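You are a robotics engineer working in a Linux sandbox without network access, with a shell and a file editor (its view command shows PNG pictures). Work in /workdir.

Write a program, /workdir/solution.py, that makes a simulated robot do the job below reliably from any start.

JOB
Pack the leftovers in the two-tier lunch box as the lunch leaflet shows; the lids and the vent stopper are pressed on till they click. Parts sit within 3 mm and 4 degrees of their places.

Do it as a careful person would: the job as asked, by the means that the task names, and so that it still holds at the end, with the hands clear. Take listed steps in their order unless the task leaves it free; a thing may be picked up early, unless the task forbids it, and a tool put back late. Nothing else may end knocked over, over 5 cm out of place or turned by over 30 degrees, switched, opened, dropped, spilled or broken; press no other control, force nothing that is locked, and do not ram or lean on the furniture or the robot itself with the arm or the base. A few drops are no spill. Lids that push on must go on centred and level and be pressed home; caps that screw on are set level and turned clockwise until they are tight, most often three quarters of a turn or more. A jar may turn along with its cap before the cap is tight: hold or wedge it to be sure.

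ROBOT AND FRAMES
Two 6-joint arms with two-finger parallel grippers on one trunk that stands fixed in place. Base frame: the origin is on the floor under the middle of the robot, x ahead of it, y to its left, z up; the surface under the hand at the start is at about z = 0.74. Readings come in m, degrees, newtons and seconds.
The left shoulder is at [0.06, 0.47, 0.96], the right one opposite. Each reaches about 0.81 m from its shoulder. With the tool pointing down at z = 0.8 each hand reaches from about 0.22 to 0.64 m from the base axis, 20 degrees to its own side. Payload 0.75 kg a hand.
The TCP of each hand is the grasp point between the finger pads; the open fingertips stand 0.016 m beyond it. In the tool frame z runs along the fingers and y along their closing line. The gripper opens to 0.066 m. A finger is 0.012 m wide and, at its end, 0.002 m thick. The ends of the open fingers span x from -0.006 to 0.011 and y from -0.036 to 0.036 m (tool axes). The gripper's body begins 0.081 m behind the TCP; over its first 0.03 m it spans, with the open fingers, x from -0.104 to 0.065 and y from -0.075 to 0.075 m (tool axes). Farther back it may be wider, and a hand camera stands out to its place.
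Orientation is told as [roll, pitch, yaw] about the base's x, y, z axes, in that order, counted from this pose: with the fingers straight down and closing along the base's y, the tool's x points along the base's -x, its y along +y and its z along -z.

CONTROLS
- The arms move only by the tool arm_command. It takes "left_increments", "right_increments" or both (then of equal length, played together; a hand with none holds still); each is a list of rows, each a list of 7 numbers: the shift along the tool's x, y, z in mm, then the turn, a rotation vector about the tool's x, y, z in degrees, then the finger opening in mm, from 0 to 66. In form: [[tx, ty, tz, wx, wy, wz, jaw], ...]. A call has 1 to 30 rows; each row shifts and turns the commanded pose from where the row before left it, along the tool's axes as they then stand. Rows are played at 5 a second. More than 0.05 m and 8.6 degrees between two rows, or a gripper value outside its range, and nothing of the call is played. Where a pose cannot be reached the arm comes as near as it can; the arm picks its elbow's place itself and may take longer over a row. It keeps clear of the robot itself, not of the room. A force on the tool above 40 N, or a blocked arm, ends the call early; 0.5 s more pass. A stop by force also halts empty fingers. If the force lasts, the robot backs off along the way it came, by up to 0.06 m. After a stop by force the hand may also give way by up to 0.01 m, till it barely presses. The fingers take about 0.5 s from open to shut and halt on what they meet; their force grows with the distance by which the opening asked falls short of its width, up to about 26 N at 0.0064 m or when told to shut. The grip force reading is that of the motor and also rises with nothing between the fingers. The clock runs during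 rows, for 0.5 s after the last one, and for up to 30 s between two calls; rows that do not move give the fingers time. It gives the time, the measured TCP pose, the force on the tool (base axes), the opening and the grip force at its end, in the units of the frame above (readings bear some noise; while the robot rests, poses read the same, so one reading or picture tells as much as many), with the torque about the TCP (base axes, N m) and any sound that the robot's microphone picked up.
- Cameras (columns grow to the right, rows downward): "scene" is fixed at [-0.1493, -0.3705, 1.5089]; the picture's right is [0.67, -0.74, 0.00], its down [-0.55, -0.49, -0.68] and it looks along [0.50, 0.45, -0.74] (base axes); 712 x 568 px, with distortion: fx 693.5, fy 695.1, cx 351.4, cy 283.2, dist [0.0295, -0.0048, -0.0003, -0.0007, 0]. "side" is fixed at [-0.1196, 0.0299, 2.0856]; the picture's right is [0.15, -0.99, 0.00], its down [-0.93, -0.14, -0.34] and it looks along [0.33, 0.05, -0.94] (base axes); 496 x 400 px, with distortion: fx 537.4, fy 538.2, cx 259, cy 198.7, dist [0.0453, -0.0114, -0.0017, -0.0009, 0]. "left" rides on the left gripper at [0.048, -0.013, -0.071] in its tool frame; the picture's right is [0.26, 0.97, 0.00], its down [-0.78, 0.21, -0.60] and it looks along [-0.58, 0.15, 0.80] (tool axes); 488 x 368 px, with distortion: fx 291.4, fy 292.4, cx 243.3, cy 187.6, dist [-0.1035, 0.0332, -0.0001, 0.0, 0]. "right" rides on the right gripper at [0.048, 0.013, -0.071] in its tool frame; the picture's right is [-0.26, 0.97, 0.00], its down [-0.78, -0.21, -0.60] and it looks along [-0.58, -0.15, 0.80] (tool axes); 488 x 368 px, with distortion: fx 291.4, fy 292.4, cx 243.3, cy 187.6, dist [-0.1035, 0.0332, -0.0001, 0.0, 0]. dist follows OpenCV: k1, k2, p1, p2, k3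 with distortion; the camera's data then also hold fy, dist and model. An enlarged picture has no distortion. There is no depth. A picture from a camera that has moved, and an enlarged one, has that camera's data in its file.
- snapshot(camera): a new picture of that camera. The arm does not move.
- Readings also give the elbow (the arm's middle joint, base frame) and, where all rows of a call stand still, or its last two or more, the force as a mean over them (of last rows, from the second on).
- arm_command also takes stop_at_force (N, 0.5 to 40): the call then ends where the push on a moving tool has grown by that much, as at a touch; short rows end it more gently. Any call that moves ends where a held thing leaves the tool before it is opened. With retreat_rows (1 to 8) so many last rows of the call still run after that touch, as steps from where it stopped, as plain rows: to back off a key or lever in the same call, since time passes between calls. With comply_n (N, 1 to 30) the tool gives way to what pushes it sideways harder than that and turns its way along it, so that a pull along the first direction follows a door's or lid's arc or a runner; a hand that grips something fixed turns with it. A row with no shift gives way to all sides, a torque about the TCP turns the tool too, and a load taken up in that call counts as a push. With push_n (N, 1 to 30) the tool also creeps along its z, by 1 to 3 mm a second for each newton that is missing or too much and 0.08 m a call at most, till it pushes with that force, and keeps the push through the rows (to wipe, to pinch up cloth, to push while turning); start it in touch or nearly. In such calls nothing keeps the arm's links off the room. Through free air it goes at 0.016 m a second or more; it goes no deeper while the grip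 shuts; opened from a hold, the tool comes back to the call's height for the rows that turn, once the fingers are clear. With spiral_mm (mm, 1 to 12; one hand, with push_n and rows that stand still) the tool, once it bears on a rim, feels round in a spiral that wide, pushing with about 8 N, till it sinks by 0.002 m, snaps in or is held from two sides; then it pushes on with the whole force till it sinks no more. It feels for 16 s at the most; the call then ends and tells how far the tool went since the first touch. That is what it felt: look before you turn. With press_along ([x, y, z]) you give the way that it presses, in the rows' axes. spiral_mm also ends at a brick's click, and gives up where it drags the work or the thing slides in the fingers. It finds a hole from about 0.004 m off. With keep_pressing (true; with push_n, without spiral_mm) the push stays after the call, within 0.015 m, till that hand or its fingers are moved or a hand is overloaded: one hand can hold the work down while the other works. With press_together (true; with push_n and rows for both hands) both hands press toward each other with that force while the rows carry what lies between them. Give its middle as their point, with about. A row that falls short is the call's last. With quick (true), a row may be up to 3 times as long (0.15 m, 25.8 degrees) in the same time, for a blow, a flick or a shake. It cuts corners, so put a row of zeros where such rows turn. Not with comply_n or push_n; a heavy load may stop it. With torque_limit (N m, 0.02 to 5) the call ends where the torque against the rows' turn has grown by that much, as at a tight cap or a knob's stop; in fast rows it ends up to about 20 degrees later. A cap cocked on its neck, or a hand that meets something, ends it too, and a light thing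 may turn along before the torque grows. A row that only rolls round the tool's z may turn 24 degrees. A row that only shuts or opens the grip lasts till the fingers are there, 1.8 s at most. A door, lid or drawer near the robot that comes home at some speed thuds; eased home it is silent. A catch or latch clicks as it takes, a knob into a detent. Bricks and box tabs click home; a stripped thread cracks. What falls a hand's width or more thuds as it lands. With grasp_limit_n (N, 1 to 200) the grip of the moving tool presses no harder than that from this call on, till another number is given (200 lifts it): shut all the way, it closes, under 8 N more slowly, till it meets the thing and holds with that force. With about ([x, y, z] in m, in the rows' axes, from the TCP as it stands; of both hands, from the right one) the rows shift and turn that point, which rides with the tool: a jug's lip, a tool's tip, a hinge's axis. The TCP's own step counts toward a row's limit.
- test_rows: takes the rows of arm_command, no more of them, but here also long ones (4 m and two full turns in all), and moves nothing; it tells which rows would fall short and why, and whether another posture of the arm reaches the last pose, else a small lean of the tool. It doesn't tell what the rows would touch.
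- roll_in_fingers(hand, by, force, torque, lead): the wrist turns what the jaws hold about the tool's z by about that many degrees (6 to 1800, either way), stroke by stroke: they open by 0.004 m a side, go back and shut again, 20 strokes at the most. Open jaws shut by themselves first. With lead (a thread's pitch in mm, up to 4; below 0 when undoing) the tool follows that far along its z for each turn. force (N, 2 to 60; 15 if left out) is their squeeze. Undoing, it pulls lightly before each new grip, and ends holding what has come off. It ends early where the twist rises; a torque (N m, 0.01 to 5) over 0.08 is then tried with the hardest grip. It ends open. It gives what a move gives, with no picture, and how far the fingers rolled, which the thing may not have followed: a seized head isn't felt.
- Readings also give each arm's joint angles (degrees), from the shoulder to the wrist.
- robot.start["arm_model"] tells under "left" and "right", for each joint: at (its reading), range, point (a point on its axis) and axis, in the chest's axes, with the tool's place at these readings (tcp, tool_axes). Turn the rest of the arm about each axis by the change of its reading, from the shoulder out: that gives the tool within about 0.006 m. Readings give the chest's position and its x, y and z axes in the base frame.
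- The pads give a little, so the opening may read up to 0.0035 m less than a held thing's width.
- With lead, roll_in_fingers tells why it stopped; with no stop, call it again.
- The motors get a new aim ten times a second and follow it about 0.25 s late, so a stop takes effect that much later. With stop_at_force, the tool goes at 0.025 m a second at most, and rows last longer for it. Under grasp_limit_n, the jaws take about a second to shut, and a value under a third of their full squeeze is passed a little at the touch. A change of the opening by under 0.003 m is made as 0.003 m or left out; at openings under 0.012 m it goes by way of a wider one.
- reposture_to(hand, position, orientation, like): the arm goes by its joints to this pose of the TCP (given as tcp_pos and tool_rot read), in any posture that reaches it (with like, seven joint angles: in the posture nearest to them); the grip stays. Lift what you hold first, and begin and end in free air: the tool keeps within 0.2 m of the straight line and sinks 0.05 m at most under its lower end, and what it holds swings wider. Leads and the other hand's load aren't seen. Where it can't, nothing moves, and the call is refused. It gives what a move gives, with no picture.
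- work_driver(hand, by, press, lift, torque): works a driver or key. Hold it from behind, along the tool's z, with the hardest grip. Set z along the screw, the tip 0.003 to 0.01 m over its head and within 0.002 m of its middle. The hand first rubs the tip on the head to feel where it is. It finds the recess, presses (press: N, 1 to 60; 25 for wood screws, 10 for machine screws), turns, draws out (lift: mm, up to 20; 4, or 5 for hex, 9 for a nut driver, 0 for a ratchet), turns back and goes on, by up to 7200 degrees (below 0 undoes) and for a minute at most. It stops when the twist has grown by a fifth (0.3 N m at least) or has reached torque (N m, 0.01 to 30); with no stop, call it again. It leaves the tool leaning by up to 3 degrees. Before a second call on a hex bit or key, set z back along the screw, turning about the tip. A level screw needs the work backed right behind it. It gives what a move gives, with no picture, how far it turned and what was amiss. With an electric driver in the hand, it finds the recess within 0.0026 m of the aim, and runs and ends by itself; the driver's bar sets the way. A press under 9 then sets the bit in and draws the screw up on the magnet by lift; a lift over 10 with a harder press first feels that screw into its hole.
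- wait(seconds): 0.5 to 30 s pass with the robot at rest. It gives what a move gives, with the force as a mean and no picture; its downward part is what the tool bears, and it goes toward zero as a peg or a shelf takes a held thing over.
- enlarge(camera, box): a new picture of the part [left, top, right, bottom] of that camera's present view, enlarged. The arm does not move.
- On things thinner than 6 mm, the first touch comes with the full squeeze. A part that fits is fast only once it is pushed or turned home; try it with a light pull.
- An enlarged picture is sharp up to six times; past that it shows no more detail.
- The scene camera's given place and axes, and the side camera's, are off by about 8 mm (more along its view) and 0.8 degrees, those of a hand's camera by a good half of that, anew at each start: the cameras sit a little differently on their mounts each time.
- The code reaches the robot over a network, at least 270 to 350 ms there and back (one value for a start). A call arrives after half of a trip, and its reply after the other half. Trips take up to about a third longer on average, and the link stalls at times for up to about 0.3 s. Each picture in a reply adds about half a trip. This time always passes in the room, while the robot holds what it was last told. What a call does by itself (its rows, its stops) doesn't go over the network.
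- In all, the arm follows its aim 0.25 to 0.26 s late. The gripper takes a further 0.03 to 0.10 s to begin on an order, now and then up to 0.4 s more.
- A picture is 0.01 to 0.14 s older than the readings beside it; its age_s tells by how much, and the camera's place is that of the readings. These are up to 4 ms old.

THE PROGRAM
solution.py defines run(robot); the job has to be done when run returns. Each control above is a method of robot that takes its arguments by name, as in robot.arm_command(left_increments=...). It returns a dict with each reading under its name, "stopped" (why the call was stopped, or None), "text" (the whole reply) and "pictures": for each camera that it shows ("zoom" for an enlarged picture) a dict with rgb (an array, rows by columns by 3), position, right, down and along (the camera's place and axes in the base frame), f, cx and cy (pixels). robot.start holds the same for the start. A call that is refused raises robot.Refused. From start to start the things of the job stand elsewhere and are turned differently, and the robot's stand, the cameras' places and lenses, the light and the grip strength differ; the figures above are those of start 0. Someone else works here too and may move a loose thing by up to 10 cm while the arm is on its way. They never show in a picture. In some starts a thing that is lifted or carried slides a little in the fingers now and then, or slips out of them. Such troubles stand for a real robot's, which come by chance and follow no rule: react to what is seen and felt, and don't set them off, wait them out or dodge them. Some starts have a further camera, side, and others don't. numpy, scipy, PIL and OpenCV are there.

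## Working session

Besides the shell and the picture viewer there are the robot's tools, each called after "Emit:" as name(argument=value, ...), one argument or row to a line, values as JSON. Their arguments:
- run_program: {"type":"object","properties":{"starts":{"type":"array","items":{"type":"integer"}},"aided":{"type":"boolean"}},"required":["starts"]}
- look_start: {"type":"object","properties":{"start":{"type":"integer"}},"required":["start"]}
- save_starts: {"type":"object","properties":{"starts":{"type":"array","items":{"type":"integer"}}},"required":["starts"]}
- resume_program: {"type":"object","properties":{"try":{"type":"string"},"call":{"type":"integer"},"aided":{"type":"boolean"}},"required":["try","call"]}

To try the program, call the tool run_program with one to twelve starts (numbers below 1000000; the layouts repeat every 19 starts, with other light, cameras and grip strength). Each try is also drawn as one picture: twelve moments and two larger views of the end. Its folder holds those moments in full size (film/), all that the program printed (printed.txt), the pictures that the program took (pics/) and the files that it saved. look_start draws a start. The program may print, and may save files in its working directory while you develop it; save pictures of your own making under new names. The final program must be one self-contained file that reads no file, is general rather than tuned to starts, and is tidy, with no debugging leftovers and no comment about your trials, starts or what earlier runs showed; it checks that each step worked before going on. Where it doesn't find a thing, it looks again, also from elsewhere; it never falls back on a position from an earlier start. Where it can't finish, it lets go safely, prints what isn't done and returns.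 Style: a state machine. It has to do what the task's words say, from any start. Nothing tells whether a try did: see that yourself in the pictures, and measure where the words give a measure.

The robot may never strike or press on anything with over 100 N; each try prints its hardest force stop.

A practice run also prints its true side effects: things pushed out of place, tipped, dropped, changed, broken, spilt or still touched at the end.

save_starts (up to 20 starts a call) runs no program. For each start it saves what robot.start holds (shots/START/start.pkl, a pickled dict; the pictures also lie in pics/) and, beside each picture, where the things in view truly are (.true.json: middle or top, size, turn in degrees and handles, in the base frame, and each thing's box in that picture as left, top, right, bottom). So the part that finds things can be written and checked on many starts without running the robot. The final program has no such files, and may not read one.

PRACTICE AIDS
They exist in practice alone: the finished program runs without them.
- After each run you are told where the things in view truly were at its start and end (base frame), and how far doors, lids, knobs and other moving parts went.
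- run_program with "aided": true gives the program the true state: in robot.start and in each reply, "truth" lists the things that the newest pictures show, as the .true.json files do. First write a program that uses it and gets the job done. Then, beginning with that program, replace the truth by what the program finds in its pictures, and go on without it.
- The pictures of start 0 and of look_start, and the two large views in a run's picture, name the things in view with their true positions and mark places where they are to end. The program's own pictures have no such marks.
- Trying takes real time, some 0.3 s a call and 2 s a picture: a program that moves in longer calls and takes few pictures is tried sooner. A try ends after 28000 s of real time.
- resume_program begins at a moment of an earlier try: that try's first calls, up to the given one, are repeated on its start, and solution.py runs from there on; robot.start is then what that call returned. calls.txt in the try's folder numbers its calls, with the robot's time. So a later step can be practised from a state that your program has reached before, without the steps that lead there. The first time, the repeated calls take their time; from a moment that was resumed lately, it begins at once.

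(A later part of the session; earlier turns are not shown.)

```bash
cd /workdir
cp -r src src_ctx9; cat dev/j.py; cat dev/rec.py; cat dev/a1.py; cat build.sh
```

```text
import os, traceback
os.makedirs('ov',exist_ok=True)
KN={'lower lunch box tier':LOWER_TIER,'upper lunch box tier':UPPER_TIER,'divider':DIVIDER,'leftover chicken piece':CHICKEN,'leftover spinach clump':SPINACH,'rice ball':RICE,'sauce pot':POT,'fluted cup':CUP,'small plum':PLUM}
KINDS={k.name:k for k in [*INVENTORY,DECK,SEALED_POT]}
def fmt(d): return '(%.1f %.1f %.1f|%.1f %.1f %.1f)'%(*(d[:3]*1e3),*(d[3:]/DEG))
def overlay(v,things,name,scale=1.5):
    im=(v.rgb[:,:,::-1]**.8*255).astype(np.uint8).copy(); scale*=488/im.shape[1]
    im=cv2.resize(im,None,fx=scale,fy=scale,interpolation=cv2.INTER_CUBIC)
    for t in things:
        if t.kind in (DECK,LEAFLET): continue
        for p in outline(v,t,6/scale*1.5)[1]:
            if abs(p).max()<2000: cv2.circle(im,tuple(int(round(x)) for x in ((p+.5)*scale-.5)*8),7,(0,0,255) if t is not v.arm.load else (255,0,0),-1,cv2.LINE_AA,3)
    cv2.putText(im,name,(3,14),0,.5,(0,0,0),3); cv2.putText(im,name,(3,14),0,.5,(255,255,255),1)
    cv2.imwrite('ov/%s.jpg'%name.split()[0],im,[1,88])
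def wrapm(cls,name,after,before=None):
    old=getattr(cls,name)
    def new(*a,**k):
        if before: before(*a,**k)
        r=old(*a,**k)
        if after: after(r,*a,**k)
        return r
    new.__name__=name
    setattr(cls,name,new)
J=[None]
def plain(t): return (t.kind.name,t.pose.copy(),t.packed,False,t.inspected)
def arm_data(a): return {k:np.copy(getattr(a,k)) for k in ('error','surveyed','expected','spread','trim','command','jaw','balance','mount','q','gap')}
def before_begin(eyes,arm,doubts,error=None):
    job=J[0]; T=eyes.scene.things
    job.robot.series.append(dict(state=job.state_name,step=len(STEPS)-len(job.todo),n=job.robot.n,side=arm.side,arm=arm_data(arm),things=[plain(t) for t in T],doubts={T.index(t):d for t,d in doubts.items() if t in T},error=error,
        thing=T.index(job.thing) if job.thing in T else None,box=T.index(job.box) if job.box in T else None,far=job.far_row,load=arm.load and (arm.load.kind.name,arm.held.copy()),looks=[]))
wrapm(Eyes,'begin',None,before_begin)
def after_look(r,eyes,part=WHOLE):
    arm=eyes.arm; v=eyes.views[-1]; n=eyes.robot.n; job=J[0]
    job.robot.series[-1]['looks'].append(dict(n=n,pic=eyes.robot.pics,q=arm.q.copy(),gap=arm.gap,truth=eyes.robot.log[-1][2].get('truth')))
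    overlay(v,eyes.scene.in_the_open()+([arm.load] if arm.load else []),'%04d %s %s'%(n,job.state_name,job.thing.kind.name if job.thing else ''))
    d=difference(arm.chain(v.q+arm.joint_error(arm.surveyed,v.load))[0],arm.true_tool(v.q))
    S=[Sighting(v,t,3) for t in eyes.scene.in_the_open() if t.kind not in FIXTURES]; S=[s for s in S if s.visible>10]
    mine=[s for s in S if s.thing is job.thing or s.thing is job.box or s.agreeing()<.5*s.visible]
    dbg('  look',n,'cal',fmt(d),'box',fmt(eyes.beliefs[-1].offset),' '.join('%s:%d/%d'%(s.thing.kind.name[:3],s.agreeing(),s.visible) for s in mine),'+%d'%(len(S)-len(mine)))
wrapm(Eyes,'look',after_look)
def rel(job,t=None):
    r=inverse(job.box.pose)@(t or job.thing).pose; return '%s yaw %.1f'%(np.round(r[:3,3]*1e3,1),wrap(yaw_of(r),np.pi/2)/DEG if (t or job.thing).kind.period else 0)
def after_load(r,eyes,view):
    a=view.arm; dbg('  load q%.2f seen%.2f'%r,fmt(difference(inverse(J[0].leg.grip),a.held)),'gap %.1f'%(a.gap*1e3))
wrapm(Eyes,'fit_load',after_load)
wrapm(Eyes,'misses',lambda r,eyes,t: r and dbg('  MISSES',t.kind.name,'%.2f %.2f'%agreement([Sighting(eyes.views[-1],t,3)]),t.middle*1e3,[u['centre'] for u in eyes.robot.truth or [] if KN.get(u['name']) is t.kind]))
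wrapm(Arm,'push',lambda r,arm,q,forces: dbg('  push',arm.robot.n,'%.0f'%forces[-1],fmt(difference(arm.true_tool(q),arm.tool)),'z %.1f'%(arm.tool[2,3]*1e3),'F',arm.force))
wrapm(Arm,'settle',lambda r,arm,target,*a,**k: dbg('  settle',arm.robot.n,fmt(difference(target,arm.tool)),'F',arm.force))
wrapm(Job,'lower',lambda r,job,tool,entry: dbg('  lower' if r else '  JAM',job.robot.n,'entry %.0f'%(entry*1e3),fmt(difference(tool,job.arm.tool)),'F',job.arm.force))
wrapm(Job,'setback',lambda r,job,remedy: dbg('  SETBACK',job.setbacks,job.state_name,job.todo and job.step.kind.name,'->',r.__name__,'call',job.robot.n))
def after_take(r,arm,reply):
    if reply.get('stopped'): dbg('  STOPPED',reply['stopped'])
    if reply.get('heard'): dbg('  HEARD',arm.robot.n,reply['heard'])
wrapm(Arm,'take',after_take)
def truth_rel(job,t=None):
    tr=job.robot.truth or []; t=t or job.thing
    for b in tr:
        if KN.get(b['name']) in (LOWER_TIER,UPPER_TIER): job.true_box[KN[b['name']]]=b
    b=job.true_box.get(LOWER_TIER if job.box.kind is LOWER_TIER else UPPER_TIER); kind=POT if t.kind is SEALED_POT else t.kind
    c=[u for u in tr if KN.get(u['name']) is kind]
    if not b or not c: return ''
    u=min(c,key=lambda u:norm(np.array(u['centre'])-t.middle)); B=flat_pose(*b['centre'][:2],b['centre'][2]-.027,b['yaw']*DEG)
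    if B[:3,0]@job.box.pose[:3,0]<0: B=B@flat_pose(0,0,0,np.pi)
    return 'TRUE %s yaw %.0f tilt %s'%(np.round(apply(inverse(B),[*u['centre'][:2],u['centre'][2]-kind.size[2]/2])*1e3,1),wrap(u['yaw']*DEG-yaw_of(B),np.pi/2)/DEG if kind.period else 0,u['tilt'])
def state_hook(name):
    old=getattr(Job,name)
    def new(job):
        job.state_name=name; c0=_time.process_time()
        if name=='choose':
            T=job.scene.things
            if job.box and not job.setbacks: job.robot.saves.append(dict(n=job.robot.n,step=len(STEPS)-len(job.todo),things=[plain(t) for t in T],missing=[k.name for k in job.scene.missing],arms=[arm_data(a) for a in job.arms],box=T.index(job.box),far=job.far_row))
        elif name!='audit': dbg('>',name,job.step.kind.name if job.todo else '','call',job.robot.n,'t=%.0f'%(_time.time()-job.robot.t0))
        if name=='tick_off': dbg('  RESULT',job.thing.kind.name,rel(job),truth_rel(job),'corr',job.corrections,'setb',job.setbacks)
        try: nxt=old(job)
        except (Interrupted,OutOfReach,job.robot.Refused) as e: dbg('  EXC',type(e).__name__,e,[f.name for f in traceback.extract_tb(e.__traceback__) if f.name!='new']); raise
        if name=='audit' and nxt.__name__!='choose': dbg('  AUDIT',job.thing.kind.name,rel(job),truth_rel(job),nxt.__name__)
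        if name=='survey': dbg('  missing',[k.name for k in job.scene.missing])
        if name=='plan' and job.leg: l=job.leg; tool=job.destination()@l.grip; dbg('  leg',l.arm.side,'last' if l.last else 'relay','cost %.1f'%l.cost,'pick',angles_of((job.thing.pose@l.twin@l.grip)[:3,:3]),'place',tool[:3,3]*1e3,angles_of(tool[:3,:3]),'open %.0f'%(l.opening*1e3),'cpu %.1f'%(_time.process_time()-c0))
        if name=='grasp': dbg('  gap %.1f'%(job.leg.arm.gap*1e3),job.leg.arm.load and fmt(difference(inverse(job.leg.grip),job.leg.arm.held)))
        if name=='check' and nxt.__name__!='tick_off': dbg('  OFF',job.thing.kind.name,rel(job),truth_rel(job))
        if name=='check': dbg('  others',*('%s %s %s;'%(t.kind.name[:3],rel(job,t)[:-8],truth_rel(job,t)[5:-12]) for t in job.contents() if norm((inverse(job.box.pose)@t.pose)[:2,3])>.02 and norm(np.abs((inverse(job.box.pose)@t.pose)[:2,3])-(.051,.031))>.002))
        return nxt
    new.__name__=name; setattr(Job,name,new)
for _n in 'survey sweep search find_box claim_box choose plan preview approach grasp carry set_down release press check tick_off audit recover dropped put_back let_go finish report'.split():
    if hasattr(Job,_n): state_hook(_n)
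def new_job(robot):
    job=J[0]=Job(robot); job.true_box={}; return job
import pickle, time as _time
LIMITS=[2600,4200]
class Recorder:
    def __init__(s,robot):
        s._r=robot; s.start=robot.start; s.Refused=robot.Refused; s.log=[]; s.n=0; s.pics=0; s.truth=robot.start.get('truth'); s.t0=_time.time(); s.series=[]; s.saves=[]
    def __getattr__(s,name):
        def call(**k):
            if s.n>LIMITS[0] or _time.time()-s.t0>LIMITS[1]: raise SystemError('dev cap')
            try: r=getattr(s._r,name)(**k)
            except s.Refused as e: dbg('  REFUSED',name,e); raise
            s.n+=1; s.pics+=bool(r.get('pictures'))
            if r.get('truth'): s.truth=r['truth']
            s.log.append((name,k,{a:b for a,b in r.items() if a!='pictures'},bool(r.get('pictures'))))
            return r
        return call
    def save(s): pickle.dump((s.start,s.log),open('log.pkl','wb')); pickle.dump(s.series,open('series.pkl','wb')); pickle.dump(s.saves,open('saves.pkl','wb'))
LOGF=open('dev.txt','w')
def dbg(*a):
    print(*a,file=LOGF,flush=True)
np.set_printoptions(precision=2,suppress=True,linewidth=220)
def run(robot):
    robot=Recorder(robot)
    try: exp(robot)
    finally: robot.save()
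def exp(robot):
    new_job(robot).run()
#!/bin/bash
cd /workdir; cat src/*.py > w/lib.py
if [ -n "$1" ]; then cat w/lib.py dev/rec.py "$@" > solution.py; else cp w/lib.py solution.py; fi
python3 -m py_compile solution.py
```

```bash
cd /workdir && grep -nE "RESULT|OFF|AUDIT|JAM|SETBACK|MISSES|EXC|HEARD|STOPPED|leg" runs/023_start5/dev.txt | cut -c1-190 | head -150
```

```text
5:  leg left last cost 0.0 pick [0.   0.   0.65] place [378.68 119.89 780.37] [ 0.   -0.    2.11] open 17 cpu 0.1
31:  RESULT divider [0.3 0.6 3.9] yaw -0.2 TRUE [0. 1. 4.] yaw 0 tilt 0 corr 0 setb 0
33:  leg right relay cost 5.6 pick [ 0.    0.   85.24] place [256.2  -74.27 764.5 ] [0.   0.   1.73] open 54 cpu 5.3
52:  leg left last cost 2.5 pick [-14.     0.     1.73] place [425.98 176.93 768.45] [-14.    -0.    91.81] open 54 cpu 0.4
76:  OFF chicken piece [-49.9  27.9   4. ] yaw -0.1 TRUE [-49.5  27.9   4. ] yaw 0 tilt 0
79:  leg left last cost 1.6 pick [ 17.     0.   -88.43] place [425.84 169.8  769.34] [ 17.     0.   -88.29] open 54 cpu 0.3
95:  OFF chicken piece [-51.1  28.6   4. ] yaw 0.1 TRUE [-50.5  28.9   4. ] yaw 0 tilt 0
98:  leg left last cost 1.8 pick [ 17.     0.   -88.21] place [425.97 169.73 769.32] [ 17.     0.   -88.29] open 54 cpu 0.2
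114:  OFF chicken piece [-49.5  27.2   4. ] yaw -0.4 TRUE [-49.5  27.9   4. ] yaw 0 tilt 0
117:  leg left last cost 1.5 pick [ 17.     0.   -88.94] place [426.76 169.82 769.3 ] [ 17.     0.   -88.49] open 54 cpu 0.3
133:  OFF chicken piece [-50.4  28.3   4. ] yaw -0.5 TRUE [-50.5  28.9   4. ] yaw 0 tilt 0
136:  leg left last cost 1.7 pick [ 17.     0.   -89.09] place [427.46 169.29 769.28] [ 17.     0.   -88.58] open 54 cpu 0.2
152:  OFF chicken piece [-51.   28.6   4. ] yaw 0.2 TRUE [-50.5  28.9   4. ] yaw 0 tilt 0
155:  leg left last cost 1.8 pick [ 17.     0.   -88.54] place [427.99 169.32 769.26] [ 17.     0.   -88.71] open 54 cpu 0.3
171:  OFF chicken piece [-51.5  28.4   4. ] yaw -0.0 TRUE [-51.5  28.9   4. ] yaw 0 tilt 0
174:  leg left last cost 1.7 pick [ 17.     0.   -88.79] place [428.32 169.2  769.23] [ 17.     0.   -88.79] open 54 cpu 0.3
192:  RESULT chicken piece [-50.4  28.1   4. ] yaw -0.5 TRUE [-49.5  28.9   4. ] yaw -1 tilt 0 corr 7 setb 0
193:  AUDIT chicken piece [-50.4  28.1   4. ] yaw -0.5 TRUE [-49.5  28.9   4. ] yaw -1 tilt 0 plan
195:  leg left last cost 1.6 pick [ 17.     0.   -89.42] place [429.07 168.83 769.21] [ 17.     0.   -88.89] open 54 cpu 0.3
211:  OFF chicken piece [-51.3  28.6   4. ] yaw -0.2 TRUE [-51.  28.   4.] yaw 0 tilt 0
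214:  leg left last cost 1.8 pick [ 17.     0.   -89.15] place [429.77 168.47 769.18] [ 17.     0.   -88.99] open 54 cpu 0.2
230:  OFF chicken piece [-51.   29.2   4. ] yaw 0.1 TRUE [-51.  29.   4.] yaw 1 tilt 0
233:  leg left last cost 2.1 pick [ 17.     0.   -88.99] place [430.42 168.05 769.16] [ 17.     0.   -89.08] open 54 cpu 0.2
249:  OFF chicken piece [-51.   27.3   4. ] yaw -0.6 TRUE [-50.  27.   4.] yaw 0 tilt 0
252:  leg left last cost 1.5 pick [ 17.     0.   -89.75] place [431.11 167.5  769.14] [ 17.     0.   -89.15] open 54 cpu 0.2
268:  OFF chicken piece [-51.6  28.8   4. ] yaw -0.0 TRUE [-51.  29.   4.] yaw 0 tilt 0
271:  leg left last cost 1.9 pick [ 17.     0.   -89.22] place [431.43 167.47 769.12] [ 17.    0.  -89.2] open 54 cpu 0.2
289:  RESULT chicken piece [-51.9  29.4   4. ] yaw 0.3 TRUE [-52.  29.   4.] yaw 0 tilt 0 corr 4 setb 0
291:  leg right relay cost 5.3 pick [ 0.    0.   91.92] place [245.5  -41.29 764.5 ] [  0.     0.   135.71] open 54 cpu 1.8
310:  leg left last cost 2.2 pick [-17.     0.   -44.29] place [378.29 165.5  769.1 ] [-17.     0.   -88.87] open 54 cpu 0.4
336:  RESULT chicken piece [-51.3 -31.    4. ] yaw 2.4 TRUE [-51. -31.   4.] yaw 1 tilt 0 corr 0 setb 0
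338:  leg left last cost 0.3 pick [   7.      0.   -108.86] place [433.79 166.18 788.26] [  7.     0.   -89.32] open 47 cpu 2.5
364:  RESULT spinach clump [-50.3  30.1  26. ] yaw 0.0 TRUE [-50.  30.  26.] yaw 0 tilt 0 corr 0 setb 0
366:  leg left last cost 2.1 pick [-7.   10.   71.39] place [379.24 164.53 788.14] [ -7.    10.   -59.34] open 47 cpu 2.3
392:  RESULT spinach clump [-50.4 -30.9  26. ] yaw 0.0 TRUE [-50. -32.  26.] yaw 0 tilt 0 corr 0 setb 0
394:  leg right relay cost 3.1 pick [-0.    0.   49.86] place [238.01 -42.19 773.  ] [ 0.    0.   45.65] open 56 cpu 4.6
403:  STOPPED stopped in row 7 (right hand): the held thing left the tool; the commanded pose is now the measured one
404:  EXC Interrupted stopped in row 7 (right hand): the held thing left the tool; the commanded pose is now the measured one ['carry', 'close_in', 'travel', 'follow', 'play']
405:  SETBACK 1 carry rice ball -> recover call 556
408:  SETBACK 2 dropped rice ball -> search call 561
414:  leg right relay cost 3.4 pick [  0.     0.   -22.16] place [238.65 -43.   773.  ] [ 0.    0.   30.85] open 56 cpu 4.4
423:  STOPPED stopped in row 5 (right hand): the held thing left the tool; the commanded pose is now the measured one
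424:  EXC Interrupted stopped in row 5 (right hand): the held thing left the tool; the commanded pose is now the measured one ['carry', 'close_in', 'travel', 'follow', 'play']
425:  SETBACK 3 carry rice ball -> recover call 584
428:  SETBACK 4 dropped rice ball -> search call 589
434:  SETBACK 5 plan rice ball -> approach call 604
435:  leg right relay cost 4.1 pick [ 0.    0.   13.73] place [239.22 -45.02 773.  ] [0.   0.   0.46] open 56 cpu 4.3
454:  leg left last cost 0.9 pick [ 0.    0.   15.46] place [441.26  67.46 773.93] [ 0.   -0.    0.46] open 56 cpu 2.9
480:  RESULT rice ball [51.5 29.7  4. ] yaw 0.0 TRUE [51. 30.  4.] yaw 0 tilt 0 corr 0 setb 5
482:  leg right relay cost 3.1 pick [ 0.    0.   48.24] place [238.01 -42.19 773.  ] [ 0.    0.   45.74] open 56 cpu 4.5
501:  leg left last cost 0.1 pick [  0.     0.   -14.26] place [379.17  67.43 773.92] [ 0.   -0.    0.73] open 56 cpu 3.3
525:  OFF rice ball [ 48.9 -32.2   4. ] yaw 0.0 TRUE [ 49. -33.   4.] yaw 0 tilt 0
528:  leg left last cost 0.8 pick [-7.   -0.    0.08] place [380.06  67.57 773.8 ] [ -7.    -0.   -14.43] open 56 cpu 2.9
546:  RESULT rice ball [ 50.5 -31.6   4. ] yaw 0.0 TRUE [ 51. -32.   4.] yaw 0 tilt 0 corr 1 setb 0
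548:  leg left last cost 0.0 pick [  0.    -0.   -89.73] place [342.61 114.05 837.87] [  0.     0.   -89.35] open 16 cpu 0.0
574:  RESULT upper tier [-1.1 -1.2 48. ] yaw 0.1 TRUE [-1.  0. 48.] yaw 0 tilt 0 corr 0 setb 0
576:  leg left last cost 0.0 pick [0.   0.   0.52] place [381.14 119.12 833.87] [0.   0.   0.76] open 17 cpu 0.1
602:  RESULT divider [ 0.2  0.6 10.1] yaw -0.3 TRUE [ 1.  1. 10.] yaw 0 tilt 0 corr 0 setb 0
604:  leg right relay cost 3.9 pick [  0.   -10.    68.54] place [280.96 -28.74 776.48] [  0.   -10.    60.54] open 52 cpu 1.4
623:  leg left last cost 0.0 pick [  0.     0.   -44.46] place [438.16 170.24 830.85] [ -0.    -0.   -14.61] open 52 cpu 0.7
647:  MISSES sauce pot 0.00 1.00 [432.68 171.79 811.85] [[0.384, -0.038, 0.757], [0.425, 0.171, 0.811]]
650:  OFF sauce pot [-51.5  28.3  10. ] yaw 0.0 TRUE [-51.  28.  10.] yaw 0 tilt 0
653:  leg left last cost 0.1 pick [ 0.  -0.   1.8] place [437.51 169.47 830.86] [  0.    -0.   -14.37] open 52 cpu 0.3
669:  MISSES sauce pot 0.13 1.00 [433.57 171.33 811.86] [[0.384, -0.038, 0.757], [0.427, 0.17, 0.811]]
674:  RESULT sauce pot [-50.8  30.1  10. ] yaw 0.0 TRUE [-50.  30.  10.] yaw 0 tilt 0 corr 1 setb 0
676:  leg right relay cost 3.0 pick [ 0.    0.   76.21] place [282.18 -26.57 776.  ] [ 0.    0.   60.67] open 52 cpu 1.5
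695:  leg left last cost 0.0 pick [  0.     0.   -44.33] place [375.42 169.42 830.86] [  0.    -0.   -14.49] open 52 cpu 1.0
721:  RESULT sauce pot [-51.7 -32.5  10. ] yaw 0.0 TRUE [-51. -32.  10.] yaw 0 tilt 0 corr 0 setb 0
723:  leg right relay cost 3.0 pick [ 0.   -0.   43.06] place [238.02 -42.2  763.  ] [ 0.    0.   45.48] open 59 cpu 0.8
742:  leg left last cost 0.0 pick [  0.     0.   -14.52] place [437.6  170.24 838.07] [  0.    -0.   -14.56] open 59 cpu 0.6
752:  SETBACK 1 grasp pot lid -> search call 1036
759:  leg left last cost 0.1 pick [ 0.    0.   11.77] place [437.13 170.59 838.07] [  0.    -0.   -14.32] open 59 cpu 0.7
769:  SETBACK 2 grasp pot lid -> search call 1070
776:  leg left last cost 0.7 pick [   0.    0. -165.] place [436.4  169.14 838.07] [  0.    -0.   -29.47] open 59 cpu 0.8
786:  SETBACK 3 grasp pot lid -> search call 1105
793:  leg left last cost 0.7 pick [  0.    0.  -16.2] place [436.09 173.37 838.08] [-0.   -0.   30.52] open 59 cpu 0.8
803:  SETBACK 4 grasp pot lid -> search call 1139
810:  leg left last cost 0.9 pick [   0.      0.   -165.46] place [436.1  170.49 838.08] [  0.    -0.   -14.32] open 59 cpu 0.7
820:  SETBACK 5 grasp pot lid -> search call 1174
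827:  leg left last cost 1.5 pick [ 0.    0.   14.46] place [436.59 170.29 838.08] [  0.    -0.   -14.39] open 59 cpu 0.7
837:  SETBACK 6 grasp pot lid -> search call 1214
844:  leg left last cost 1.9 pick [-0.   10.    2.57] place [427.18 172.53 837.19] [ -0.    10.   165.65] open 59 cpu 0.8
854:  SETBACK 7 grasp pot lid -> search call 1261
861:  SETBACK 8 plan pot lid -> search call 1386
867:  SETBACK 9 plan pot lid -> search call 1502
873:  SETBACK 10 plan pot lid -> search call 1612
879:  SETBACK 11 plan pot lid -> finish call 1721
```

```bash
cd /workdir && sed -n 50,135p runs/023_start5/dev.txt | cut -c1-200
```

```text
> release chicken piece call 123 t=276
> plan chicken piece call 126 t=279
  leg left last cost 2.5 pick [-14.     0.     1.73] place [425.98 176.93 768.45] [-14.    -0.    91.81] open 54 cpu 0.4
> preview chicken piece call 128 t=283
  look 130 cal (0.1 -0.8 2.1|-0.2 -0.1 -0.2) box (0.8 -0.6 -0.0|-0.0 -0.0 -0.1) low:124/124 +4
  look 132 cal (0.1 -1.4 1.3|-0.1 -0.1 -0.2) box (0.8 -0.4 -0.0|-0.0 -0.0 -0.1)  +2
> approach chicken piece call 132 t=289
  look 134 cal (-0.1 0.1 0.8|-0.1 0.1 0.1) box (-0.3 2.8 0.0|0.0 -0.0 -0.8) low:23/24 chi:60/63 +11
  look 136 cal (-0.3 0.0 0.4|-0.1 -0.0 0.0) box (-0.3 2.7 0.0|0.0 -0.0 -0.8) sau:2/11 chi:75/105 +8
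> grasp chicken piece call 136 t=296
  settle 138 (-0.2 -0.3 0.6|-0.2 -0.1 0.1) F [-1.1  1.9 -0.3]
  settle 139 (-0.6 -0.1 -0.3|0.2 -0.0 -0.1) F [-1.5  2.2 -1.1]
  gap 38.6 (-0.4 0.0 -0.6|0.0 0.0 0.0)
> carry chicken piece call 141 t=304
  load q0.77 seen0.79 (-1.6 0.2 -1.3|-0.0 -0.0 -0.2) gap 38.6
  look 143 cal (-0.1 -1.3 1.8|-0.2 -0.2 -0.2) box (0.1 -0.3 -0.0|-0.0 -0.0 0.0) low:83/83 +4
  load q0.76 seen0.79 (-1.8 0.2 -0.6|-0.0 -0.0 -0.3) gap 38.6
  look 145 cal (0.2 -1.6 1.6|-0.2 -0.2 -0.1) box (0.1 -0.0 -0.0|-0.0 -0.0 0.0)  +2
> set_down chicken piece call 145 t=313
  settle 151 (-0.4 0.2 -0.0|0.1 0.2 -0.3) F [-0.6  2.  -0.9]
  settle 155 (0.0 -0.2 -0.5|-0.1 -0.0 0.1) F [ 0.8 -1.2 -1.3]
  lower 156 entry 45 (-0.1 -0.5 1.6|-0.1 0.1 -0.2) F [-1.2  2.1  0. ]
> release chicken piece call 156 t=333
> check chicken piece call 159 t=337
  look 162 cal (-0.1 -0.1 0.6|-0.0 0.0 -0.0) box (-0.4 1.2 -0.0|0.0 -0.0 -0.1) low:142/142 sau:6/24 chi:49/49 +13
  look 163 cal (-0.1 0.2 0.8|0.0 0.1 -0.0) box (-0.4 1.3 -0.0|0.0 -0.0 -0.1) low:168/168 chi:100/100 +1
  OFF chicken piece [-49.9  27.9   4. ] yaw -0.1 TRUE [-49.5  27.9   4. ] yaw 0 tilt 0
  others chi [-49.9  27.9   4. ]  [-49.5  27.9   4. ] ;
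> plan chicken piece call 163 t=345
  leg left last cost 1.6 pick [ 17.     0.   -88.43] place [425.84 169.8  769.34] [ 17.     0.   -88.29] open 54 cpu 0.3
> approach chicken piece call 163 t=345
  look 165 cal (-0.3 -1.0 1.2|-0.2 -0.1 -0.2) box (-0.2 -0.3 0.0|0.0 -0.0 -0.1) low:120/125 chi:60/61 +12
  look 167 cal (-0.8 -1.4 0.9|-0.1 -0.1 -0.2) box (-0.1 -0.3 -0.0|0.0 -0.0 -0.0) low:120/126 chi:84/97 +4
> grasp chicken piece call 167 t=351
  settle 169 (0.2 -0.5 0.4|0.1 -0.1 -0.2) F [-0.3 -0.3 -1.7]
  settle 170 (0.0 0.2 0.8|-0.0 0.2 0.1) F [-0.5  0.4 -0.3]
  gap 37.7 (-0.0 0.0 1.0|0.0 0.0 0.0)
> set_down chicken piece call 172 t=358
  settle 174 (-0.2 -0.5 -0.1|-0.0 0.0 -0.1) F [-1.5  1.7 -0.7]
  settle 176 (0.6 -0.1 0.2|-0.0 -0.0 -0.0) F [ 1.2 -0.8 -2.2]
  lower 177 entry 4 (0.2 0.4 -0.0|-0.1 -0.0 0.0) F [-0.2  1.9 -0.1]
> release chicken piece call 177 t=366
> check chicken piece call 180 t=370
  look 182 cal (-0.2 0.0 0.7|-0.0 0.0 -0.0) box (0.2 0.1 -0.0|0.0 -0.0 0.1) low:142/142 chi:48/48 +14
  look 183 cal (-0.2 0.3 0.9|0.0 0.1 -0.0) box (0.2 0.2 -0.0|0.0 -0.0 0.1) low:169/169 chi:100/100 +1
  OFF chicken piece [-51.1  28.6   4. ] yaw 0.1 TRUE [-50.5  28.9   4. ] yaw 0 tilt 0
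  others chi [-51.1  28.6   4. ] [-50.5  28.9   4. ] ;
> plan chicken piece call 183 t=374
  leg left last cost 1.8 pick [ 17.     0.   -88.21] place [425.97 169.73 769.32] [ 17.     0.   -88.29] open 54 cpu 0.2
> approach chicken piece call 183 t=375
  look 185 cal (-0.3 -0.8 1.1|-0.2 -0.1 -0.2) box (-0.0 -0.5 -0.0|0.0 -0.0 -0.1) low:124/129 chi:58/60 +12
  look 187 cal (-0.9 -1.4 1.0|-0.1 -0.1 -0.2) box (-0.0 -0.5 -0.0|0.0 -0.0 -0.0) low:117/123 chi:84/98 +4
> grasp chicken piece call 187 t=381
  settle 189 (-0.2 -1.0 -0.1|0.1 0.0 0.0) F [-1.2 -0.1 -1.4]
  settle 193 (0.2 -0.7 0.9|-0.2 0.0 -0.2) F [ 1.6 -1.9  2.8]
  gap 37.9 (0.7 0.0 0.8|0.0 0.0 0.0)
> set_down chicken piece call 195 t=396
  settle 198 (-0.0 -0.4 0.1|-0.2 -0.0 0.1) F [ 1.2 -1.  -1. ]
  settle 200 (0.7 0.1 0.1|0.0 -0.1 -0.2) F [ 0.7 -0.5 -1.7]
  lower 201 entry 4 (-0.7 -0.8 0.7|0.0 0.1 -0.1) F [ 0.   1.  -1.7]
> release chicken piece call 201 t=407
> check chicken piece call 204 t=412
  look 206 cal (-0.2 0.2 0.8|0.0 0.0 -0.0) box (0.6 0.6 -0.0|0.0 -0.0 -0.2) low:142/142 sau:11/24 chi:48/48 +13
  look 207 cal (-0.2 0.4 0.9|0.0 0.1 -0.0) box (0.7 0.6 -0.0|0.0 -0.0 -0.2) low:169/169 chi:100/100 +1
  OFF chicken piece [-49.5  27.2   4. ] yaw -0.4 TRUE [-49.5  27.9   4. ] yaw 0 tilt 0
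  others chi [-49.5  27.2   4. ]  [-49.5  27.9   4. ] ;
> plan chicken piece call 207 t=417
  leg left last cost 1.5 pick [ 17.     0.   -88.94] place [426.76 169.82 769.3 ] [ 17.     0.   -88.49] open 54 cpu 0.3
> approach chicken piece call 207 t=417
  look 209 cal (-0.3 -0.7 1.2|-0.2 -0.1 -0.2) box (-0.3 -0.2 -0.0|0.0 -0.0 -0.1) low:121/126 chi:59/60 +12
  look 211 cal (-0.9 -1.3 1.0|-0.1 -0.1 -0.2) box (-0.2 -0.3 0.0|-0.0 -0.0 -0.0) low:112/120 chi:85/98 +5
> grasp chicken piece call 211 t=423
  settle 213 (-0.3 -0.7 -0.1|0.0 -0.0 0.0) F [ 1.  -1.2 -1. ]
  settle 217 (0.5 -0.7 1.0|-0.0 -0.0 0.1) F [ 2.  -3.4  1. ]
  gap 37.7 (0.8 0.0 0.7|0.0 0.0 0.0)
> set_down chicken piece call 219 t=439
  settle 222 (-0.3 -0.5 0.3|0.0 -0.0 0.1) F [-0.3 -0.6 -1.7]
  settle 225 (-0.6 -0.4 -0.4|-0.2 0.2 -0.1) F [-1.2  1.  -1.3]
  lower 226 entry 4 (0.7 -0.6 -0.0|0.0 -0.0 -0.2) F [ 1.2 -1.  -0.8]
> release chicken piece call 226 t=452
> check chicken piece call 229 t=456
  look 231 cal (-0.4 0.1 0.8|0.0 0.0 0.0) box (0.8 -0.3 -0.0|0.0 -0.0 -0.0) low:140/140 sau:6/24 chi:48/48 +13
  look 232 cal (-0.3 0.3 1.0|0.0 0.0 0.0) box (0.8 -0.2 -0.0|0.0 -0.0 -0.1) low:169/169 chi:94/94 +1
  OFF chicken piece [-50.4  28.3   4. ] yaw -0.5 TRUE [-50.5  28.9   4. ] yaw 0 tilt 0
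  others chi [-50.4  28.3   4. ]  [-50.5  28.9   4. ] ;
> plan chicken piece call 232 t=461
```

```bash
cd /workdir && cat src/30_shapes.py
```

```text
# ---------------------------------------------------------------- shapes (sizes are given in mm)

def rings(*profile, count=32):
    """Points of a round body from (radius, height) pairs."""
    angles = np.arange(count) * 2 * np.pi / count
    return MM * np.vstack([np.c_[r * np.cos(angles), r * np.sin(angles), np.full(count, z)] for r, z in profile])


def block(length, width, bottom, top, corner=0.1):
    """Points of an upright block with rounded corners."""
    arcs = rings((1000, 0), (1000, 0), count=16) @ turn(UP * np.pi / 16).T
    points = arcs * corner + np.sign(arcs) * (length / 2 - corner, width / 2 - corner, 0)
    points[:, 2] = np.repeat((bottom, top), 16)
    return points * MM


def ball(radius, height):
    angles = np.linspace(-80, 80, 13) * DEG
    return rings(*zip(radius * np.cos(angles), height / 2 * (1 + np.sin(angles))))


def lump(contour, *profile):
    """Points of a body from its contour and (scale, height) pairs."""
    return MM * np.vstack([np.c_[np.multiply(contour, scale), np.full(len(contour), z)] for scale, z in profile])


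def basin(length, width, floor, top, wall):
    """Walls and bottom of an open box. The bottom is set low, since fingers may come near it."""
    return [block(length, width, floor - 6, floor - FLOOR_SLACK / MM),
            *(block(wall, width, 0, top) + (side * (length - wall) / 2 * MM, 0, 0) for side in (1, -1)),
            *(block(length, wall, 0, top) + (0, side * (width - wall) / 2 * MM, 0) for side in (1, -1))]


def finger(gap, side, lengths=(0, 38), play=0.0):
    """Corners of a finger in the tool frame, at some lengths behind its tip."""
    return MM * np.array([(x, side * (gap / 2 / MM + y), 16 - h) for h in lengths
                          for x in (-1.0 - 0.325 * h, np.interp(h, (0, 54, 64), (9.3, 20.4, 30)))
                          for y in (0.083 * h - 0.15, min(0.1 + 0.424 * h, 29) + play)])


def hand_points(gap):
    """Points on the hand in the tool frame, and the room that each of them needs."""
    fingers = np.vstack([finger(gap, side, range(0, 82, 2), 1.2) for side in (1, -1)])
    body = [(x, y, -81) for x in np.linspace(-104, 65, 7) for y in np.linspace(-75, 75, 7)]
    body += [(x, y, -125) for x in (-104, -20, 65) for y in (-75, 0, 75)] + [(55, 20, -66), (55, -20, -66)]
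    rest = np.vstack([np.multiply(body, MM), rings((60, -200), count=8)])
    return np.vstack([fingers, rest]), np.r_[np.zeros(len(fingers)), np.full(len(rest), 4 * MM)]


FLOOR_SLACK = 4 * MM
TIP = np.array([4.0, 0.0, 16.0]) * MM  # midway between the ends of the fingers, in the tool frame
DIRECTIONS = np.vstack([UP, -UP, rings(*((1000 * np.cos(a), 1000 * np.sin(a)) for a in np.arange(-2, 3) * 30 * DEG),
                                       count=16)])
SLIGHT, MODERATE, STEEP = (0, 10, 20), (0, 10, 20, 28), (0, 10, 20, 28, 36, 44)


class Hold:
    """How a kind of thing is gripped: its width, the squeeze in N, and tool poses in the thing's frame."""

    def __init__(self, width, squeeze, centre, depth, pitches, rolls=(0,), yaws=(0,), lowest=2.0, sway=0.0):
        self.width, self.squeeze, self.grips = width * MM, squeeze, []
        self.sway = sway * DEG  # how far it may tilt in the fingers, where that can be seen
        pitches, rolls = (sorted({a * sign for a in angles for sign in (1, -1)}) for angles in (pitches, rolls))
        for angles in product(yaws, pitches, rolls):
            self.add(centre, depth, tool_rotation(*np.radians(angles)), lowest)

    def add(self, centre, depth, rotation, lowest=2.0):
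        """The fingers end depth beyond the centre, but stay lowest above the underside."""
        tips = np.vstack([finger(self.width + 6 * MM, side, (0,)) for side in (1, -1)]) - TIP
        spare = centre[2] - lowest + (tips @ rotation[2]).min() / MM
        reach = UP * min(depth, spare / -rotation[2, 2]) * MM
        self.grips.append(pose(np.multiply(centre, MM) + rotation @ (reach - TIP), rotation))


class Press:
    """How a part is pressed home: the fingertips, gap apart, bear on its top. It stands proud till it clicks."""

    def __init__(self, top, gap, proud):
        self.gap, self.proud, self.grips = gap * MM, proud * MM, []
        for pitch in (4, -4, 12, -12, 20, -20):
            rotation = tool_rotation(0.0, pitch * DEG)
            corner = TIP - (5 * MM * np.sign(rotation[2, 0]), 0, 0)
            self.grips.append(pose(top * MM * UP - rotation @ corner, rotation))


class Kind:
    """Look and size of one kind of thing. Its frame stands on the middle of its underside."""

    def __init__(self, name, colour, parts, period=None, roughness=0.1, solids=None, floor=None, hold=None,
                 press=None, lying=False, crest=-1, glossy=False):
        self.name, self.colour, self.hold, self.press = name, colour, hold, press
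        self.parts = parts if isinstance(parts, list) else [parts]  # convex bodies that show in its colour
        self.points = np.vstack(self.parts)
        self.period = period  # turn after which it looks the same; None if it is round
        self.roughness = roughness * MM  # how far its outline strays from the model
        self.crest = crest * MM  # height from which on its outline stands out from its shadow
        self.glossy = glossy  # its sides lose their colour when they are seen at a slant
        self.floor = floor and floor * MM  # height at which things stand in it
        self.bodies = solids or self.parts  # convex bodies that make it up
        self.solids = [(points.min(0), points.max(0), (points @ DIRECTIONS.T).max(0)) for points in self.bodies]
        self.bulk = np.vstack(self.bodies)
        self.size = np.r_[2 * np.abs(self.bulk[:, :2]).max(0), self.bulk[:, 2].max()]
        self.middle = UP * self.size[2] / 2
        self.rests = [np.eye(4)]
        if lying:
            self.rests.append(pose((0, self.size[2] / 2, self.size[1] / 2), turn((np.pi / 2, 0, 0))))
        # Moves that leave it looking the same.
        self.twins = [flat_pose(0, 0, 0, yaw) for yaw in np.arange(0, 2 * np.pi - DEG, period or 15 * DEG)]
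        if lying and period:
            self.twins += [twin @ pose(2 * self.middle, turn((np.pi, 0, 0))) for twin in self.twins]

    @cached_property
    def footprint(self):
        """Points on and within its outline as seen from above."""
        hull = cv2.convexHull(self.bulk[:, :2].astype(np.float32))
        grid = product(*(np.linspace(-0.499, 0.499, int(size / (18 * MM)) + 2) * size for size in self.size[:2]))
        points = np.array([*hull[:, 0], *(point for point in grid if cv2.pointPolygonTest(hull, point, False) > 0)])
        return np.c_[points, np.zeros(len(points))]


class Thing:
    def __init__(self, kind, where):
        self.kind, self.pose = kind, where
        self.packed = self.inspected = False

    @property
    def colour(self):
        return IN_THE_BOX.get(self.kind.colour, self.kind.colour) if self.packed else self.kind.colour

    @property
    def middle(self):
        return apply(self.pose, self.kind.middle)

    @property
    def points(self):
        return apply(self.pose, self.kind.bulk)


# ---------------------------------------------------------------- the things of the job

FIRM, GENTLE = 200, 4
FLANGE = MM * np.array([(x, side * (10 - bevel), z) for bevel, z in ((2, 0), (0, 4.5), (0, 31.5), (2, 36))
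                        for x in (57.5, 61.5 - bevel) for side in (1, -1)])
CHICKEN_CONTOUR = [(35.6, 0), (34.2, 7), (27.3, 12.9), (19, 18.3), (6.3, 19.3), (-5.7, 19.4), (-18.3, 18.3),
                   (-27.9, 13.5), (-32.2, 6.7), (-34.2, 0), (-34.2, -7.2), (-30, -14.5), (-19.5, -19.5),
                   (-6.1, -20.8), (6.3, -19.2), (17.4, -16.8), (26.9, -12.8), (34, -7)]
SHEET = MM * np.array([(x, y, z) for x, z in ((0, 4), (148, 261)) for y in (-210, 210)])
SHEET_FOOT = block(195, 420, 0, 3) + (97.5 * MM, 0, 0)

WALL = 2.5
RIM = block(196 - WALL, 130 - WALL, 54, 54, 7 - WALL / 2)  # the middle line of a tier's rim
LOWER_TIER = Kind("lower tier", "teal", block(196, 130, 0, 54, 7), np.pi, 0.3, basin(196, 130, 4, 54, WALL), 4,
                  crest=53)
UPPER_TIER = Kind("upper tier", "cream", block(196, 130, 6, 54, 7), np.pi, 0.3, basin(196, 130, 10, 54, WALL), 10,
                  Hold(WALL, FIRM, (0, 63.75, 36), 3, SLIGHT, yaws=(0, 180), sway=3), crest=53)
BOX_LID = Kind("lid", "teal", block(196, 130, 9, 12, 2), np.pi, 0.2,
               [block(196, 130, 0, 12), block(70, 22, 12, 30), rings((8.5, 30), (8.5, 36.5))],
               hold=Hold(22, FIRM, (0, 0, 20), 5, SLIGHT, lowest=14.5, sway=2), press=Press(12, 27, 3.5), crest=11)
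DIVIDER = Kind("divider", "orange", [block(117, 3, 0.2, 35.8), FLANGE, FLANGE * (-1, 1, 1)], np.pi, 0.3,
               hold=Hold(3, FIRM, (-28, 0, 22), 3, SLIGHT, sway=1), lying=True, glossy=True)
CHICKEN = Kind("chicken piece", "roast", lump(CHICKEN_CONTOUR, (0.75, 0), (1, 7), (1, 14), (0.8, 19), (0.5, 22)),
               2 * np.pi, 0.45, hold=Hold(40, GENTLE, (-2, -0.6, 10.5), 6, SLIGHT, (0, 7, 14, 17, 24), (0, 180)))
SPINACH = Kind("spinach clump", "green", rings((11, 0), (15.3, 4), (17, 9.5), (14.5, 14), (8, 16)), roughness=0.8,
               hold=Hold(33, GENTLE, (0, 0, 8), 5, STEEP, (0, 7), lowest=3))
RICE = Kind("rice ball", "rice", rings((15, 0), (19.8, 6), (20.7, 14), (19.8, 22), (16, 30), (8, 32)), roughness=0.7,
            hold=Hold(42, GENTLE, (0, 0, 17), 4, STEEP, (0, 7)))
POT = Kind("sauce pot", "sauce", rings((17.8, 25.9), (17.8, 26)), solids=[rings((19, 0), (19, 26))],
           hold=Hold(38, 7, (0, 0, 18), 2, STEEP))
POT_LID = Kind("pot lid", "pink", rings((22.5, 0), (22.5, 11)), hold=Hold(45, 7, (0, 0, 6), 3, MODERATE),
               press=Press(11, 0, 1.2))
SEALED_POT = Kind("closed pot", "pink", rings((22.5, 19), (22.5, 30)), hold=Hold(45, 7, (0, 0, 24.5), 3, STEEP),
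                  solids=[*POT.bodies, rings((22.5, 19), (22.5, 30))])
CUP = Kind("fluted cup", "yellow", rings((24.5, 22.9), (24.5, 23)), roughness=0.3, solids=[rings((17.5, 0), (24.5, 23))],
           hold=Hold(49, GENTLE, (0, 0, 21), 6, STEEP))
PLUM = Kind("plum", "purple", ball(15.3, 30), hold=Hold(31, GENTLE, (0, 0, 15), 3, STEEP))
STOPPER = Kind("vent stopper", "orange", [rings((10.5, 7.5), (10.5, 18), (9.5, 19)), rings((3.6, 0), (5, 2), (5, 8))],
               hold=Hold(21, 7, (0, 0, 13), 3, STEEP, lowest=8.5), press=Press(19, 0, 1.3), lying=True)
TRAY = Kind("tray", "plain", block(319, 289, 6, 10, 17), np.pi, 1.0, basin(319, 289, 4, 10, 9), 4)
MAT = Kind("mat", "plain", block(322, 300, 6, 10, 17), np.pi, 1.0, basin(322, 300, 4, 10, 9), 4)
LEAFLET = Kind("leaflet", "plain", [SHEET, SHEET_FOOT], 2 * np.pi, 1.0, [np.vstack([SHEET, SHEET_FOOT])])
DECK = Kind("deck", "black", block(344, 1200, 0, 833))
COVERS, FIXTURES = (UPPER_TIER, BOX_LID), (TRAY, MAT, LEAFLET, DECK)

# What lies on its side is stood up with the tool leaning one way before and the other way after.
for lean in (38 * DEG, 52 * DEG):
    for side in (1, -1):
        STOPPER.hold.add((0, 0, 13), 3, tool_rotation(0.0, side * lean), 8.5)
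        DIVIDER.hold.add((59.4, side * (2.9 + 5.2 * np.cos(lean)), 22), 0, tool_rotation(np.pi / 2, side * lean))
```

```bash
cd /workdir && cat > w/t54.py <<'E'
import re,sys,glob
import numpy as np
kind=sys.argv[1]
for d in sys.argv[2:]:
    L=open(d+'/dev.txt').read().split('\n'); leg=None; gap=None; load=None; short=True
    for l in L:
        if l.startswith('  leg'): leg=l; load=None; short=True
        if l.startswith('> preview'): short=False
        if l.startswith('  gap'): gap=l
        if l.startswith('  load'): load=l
        if l.startswith('  lower') : low=l
        m=re.match(r'  (OFF|RESULT) (.*?) \[(.*?)\] yaw (\S+) (TRUE \[(.*?)\] yaw (\S+))?',l)
        if m and m.group(2).startswith(kind) and leg:
            p=np.array(m.group(3).split(),float); t=np.array(m.group(6).split(),float) if m.group(6) else p*np.nan
            a=re.findall(r'\[(.*?)\]',leg); ang=np.array(a[2].split(),float)
            nom=np.sign(p[:2])*(51,31); s=np.sign(p[:2])
            print(d[5:].ljust(12),m.group(1)[:3],'S' if short else 'L',leg.split()[1][0],'ang %4.0f %4.0f %4.0f'%tuple(ang),'row %+d'%s[1],'out(vis) %5.1f %5.1f'%tuple((p[:2]-nom)*s),'true %5.1f %5.1f'%tuple((t[:2]-nom)*s),'yaw',m.group(4),gap.split()[1],(load or '').split('(')[-1].split('|')[0])
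            leg=None
E
python3 w/t54.py chicken runs/023_* runs/022_*
```

```text
023_start11  OFF L l ang   17  -10  -97 row +1 out(vis)  -0.0  -2.3 true  -0.7  -2.1 yaw 2.3 37.8 0.9 0.7 0.9
023_start11  RES S l ang   17    0  -97 row +1 out(vis)  -0.2  -1.0 true  -0.6  -1.1 yaw -1.5 37.8 
023_start11  OFF L l ang  -17  -10  -97 row -1 out(vis)   1.4  -1.9 true   0.2  -1.5 yaw 2.4 38.1 -0.3 -0.9 1.6
023_start11  RES S l ang  -17  -10  -97 row -1 out(vis)   0.1   1.6 true  -1.1   1.4 yaw 0.2 38.1 
023_start13  RES L l ang  -14    0   88 row +1 out(vis)  -0.5  -0.2 true  -0.5  -0.9 yaw -0.9 38.1 -0.5 0.8 -0.7
023_start13  RES L l ang  -17    0  -91 row -1 out(vis)   0.9  -0.4 true   0.5  -0.1 yaw 1.3 37.7 -1.7 -0.4 1.1
023_start14  RES L r ang   14   -0   -8 row +1 out(vis)  -0.3  -0.5 true   0.4  -1.2 yaw -0.6 38.2 -0.3 -0.6 -0.9
023_start14  RES L r ang  -14   -0   -8 row -1 out(vis)  -0.6  -0.3 true  -1.0   0.4 yaw 0.7 38.5 0.7 -0.4 -0.7
023_start15  OFF L r ang  -14  -20   94 row +1 out(vis)  -2.9  -0.3 true  -3.5   0.3 yaw 0.3 39.1 -1.9 0.6 1.5
023_start15  RES S l ang   17    0  -85 row +1 out(vis)   1.3  -0.7 true   1.5  -0.3 yaw 0.9 37.8 
023_start15  OFF L r ang   17  -20   95 row -1 out(vis)  -3.5  -0.1 true  -3.2  -1.1 yaw -0.5 39.0 -1.2 0.5 2.2
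023_start15  RES S l ang  -17    0  -85 row -1 out(vis)   0.5   0.8 true   1.0   0.6 yaw -0.2 38.0 
023_start17  RES L l ang  -14   -0   84 row +1 out(vis)  -0.4   0.1 true  -1.5   0.0 yaw -0.4 38.8 0.3 0.8 0.1
023_start17  OFF L l ang  -17  -10  -95 row -1 out(vis)   2.1   0.7 true   1.0   0.6 yaw 2.7 38.1 -0.2 -0.9 1.9
023_start17  RES S l ang  -17   10  -96 row -1 out(vis)  -0.1   1.3 true  -2.1   1.3 yaw 0.8 38.8 
023_start18  RES L r ang  -17  -10    5 row -1 out(vis)  -1.5   0.1 true  -2.1  -0.1 yaw -0.2 38.0 1.0 -0.7 -1.1
023_start18  OFF L r ang   14   -0    5 row +1 out(vis)  -0.7  -2.4 true  -1.4  -1.6 yaw 0.6 38.0 -0.2 -0.5 -0.7
023_start18  RES S r ang   17    0    5 row +1 out(vis)  -0.0  -1.1 true  -0.5  -0.5 yaw -0.2 37.5 
023_start3   RES L l ang   14  -10  -91 row +1 out(vis)   1.0  -0.1 true   1.6   0.1 yaw -0.0 38.3 -0.7 -0.1 0.8
023_start3   OFF L l ang  -17    0  -91 row -1 out(vis)   1.6  -0.8 true   1.5  -0.1 yaw 1.9 37.8 1.0 -1.2 5.0
023_start3   RES S l ang  -17    0  -91 row -1 out(vis)  -0.3  -0.5 true  -0.5  -0.1 yaw -0.1 38.3 
023_start5   OFF L l ang  -14   -0   92 row +1 out(vis)  -1.1  -3.1 true  -1.5  -3.1 yaw -0.1 38.6 -1.8 0.2 -0.6
023_start5   OFF S l ang   17    0  -88 row +1 out(vis)   0.1  -2.4 true  -0.5  -2.1 yaw 0.1 37.7 
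023_start5   OFF S l ang   17    0  -88 row +1 out(vis)  -1.5  -3.8 true  -1.5  -3.1 yaw -0.4 37.9 
023_start5   OFF S l ang   17    0  -88 row +1 out(vis)  -0.6  -2.7 true  -0.5  -2.1 yaw -0.5 37.7 
023_start5   OFF S l ang   17    0  -89 row +1 out(vis)  -0.0  -2.4 true  -0.5  -2.1 yaw 0.2 37.9 
023_start5   OFF S l ang   17    0  -89 row +1 out(vis)   0.5  -2.6 true   0.5  -2.1 yaw -0.0 37.7 
023_start5   RES S l ang   17    0  -89 row +1 out(vis)  -0.6  -2.9 true  -1.5  -2.1 yaw -0.5 37.9 
023_start5   OFF S l ang   17    0  -89 row +1 out(vis)   0.3  -2.4 true  -0.0  -3.0 yaw -0.2 37.9 
023_start5   OFF S l ang   17    0  -89 row +1 out(vis)  -0.0  -1.8 true  -0.0  -2.0 yaw 0.1 38.1 
023_start5   OFF S l ang   17    0  -89 row +1 out(vis)  -0.0  -3.7 true  -1.0  -4.0 yaw -0.6 38.1 
023_start5   OFF S l ang   17    0  -89 row +1 out(vis)   0.6  -2.2 true  -0.0  -2.0 yaw -0.0 37.7 
023_start5   RES S l ang   17    0  -89 row +1 out(vis)   0.9  -1.6 true   1.0  -2.0 yaw 0.3 37.7 
023_start5   RES L l ang  -17    0  -89 row -1 out(vis)   0.3  -0.0 true  -0.0  -0.0 yaw 2.4 37.7 0.2 -1.1 2.0
023_start8   RES L l ang   14   -0  -93 row +1 out(vis)  -0.4  -1.0 true  -1.4  -1.6 yaw 0.2 39.0 1.2 -0.0 0.2
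023_start8   RES L l ang  -17    0  -93 row -1 out(vis)   1.1  -0.8 true  -0.5  -0.3 yaw 2.2 38.1 0.1 -0.8 1.3
023_start9   OFF L l ang  -14  -20    2 row -1 out(vis)   1.6  -1.4 true   1.1  -1.8 yaw 2.8 38.7 -2.1 -0.8 3.6
023_start9   RES S l ang  -17    0    2 row -1 out(vis)   0.7  -0.1 true   0.1   0.2 yaw 0.3 38.0 
023_start9   RES L r ang  -14    0 -178 row +1 out(vis)  -0.1  -0.3 true  -1.0  -0.2 yaw 2.0 38.2 -0.9 0.6 0.9
```

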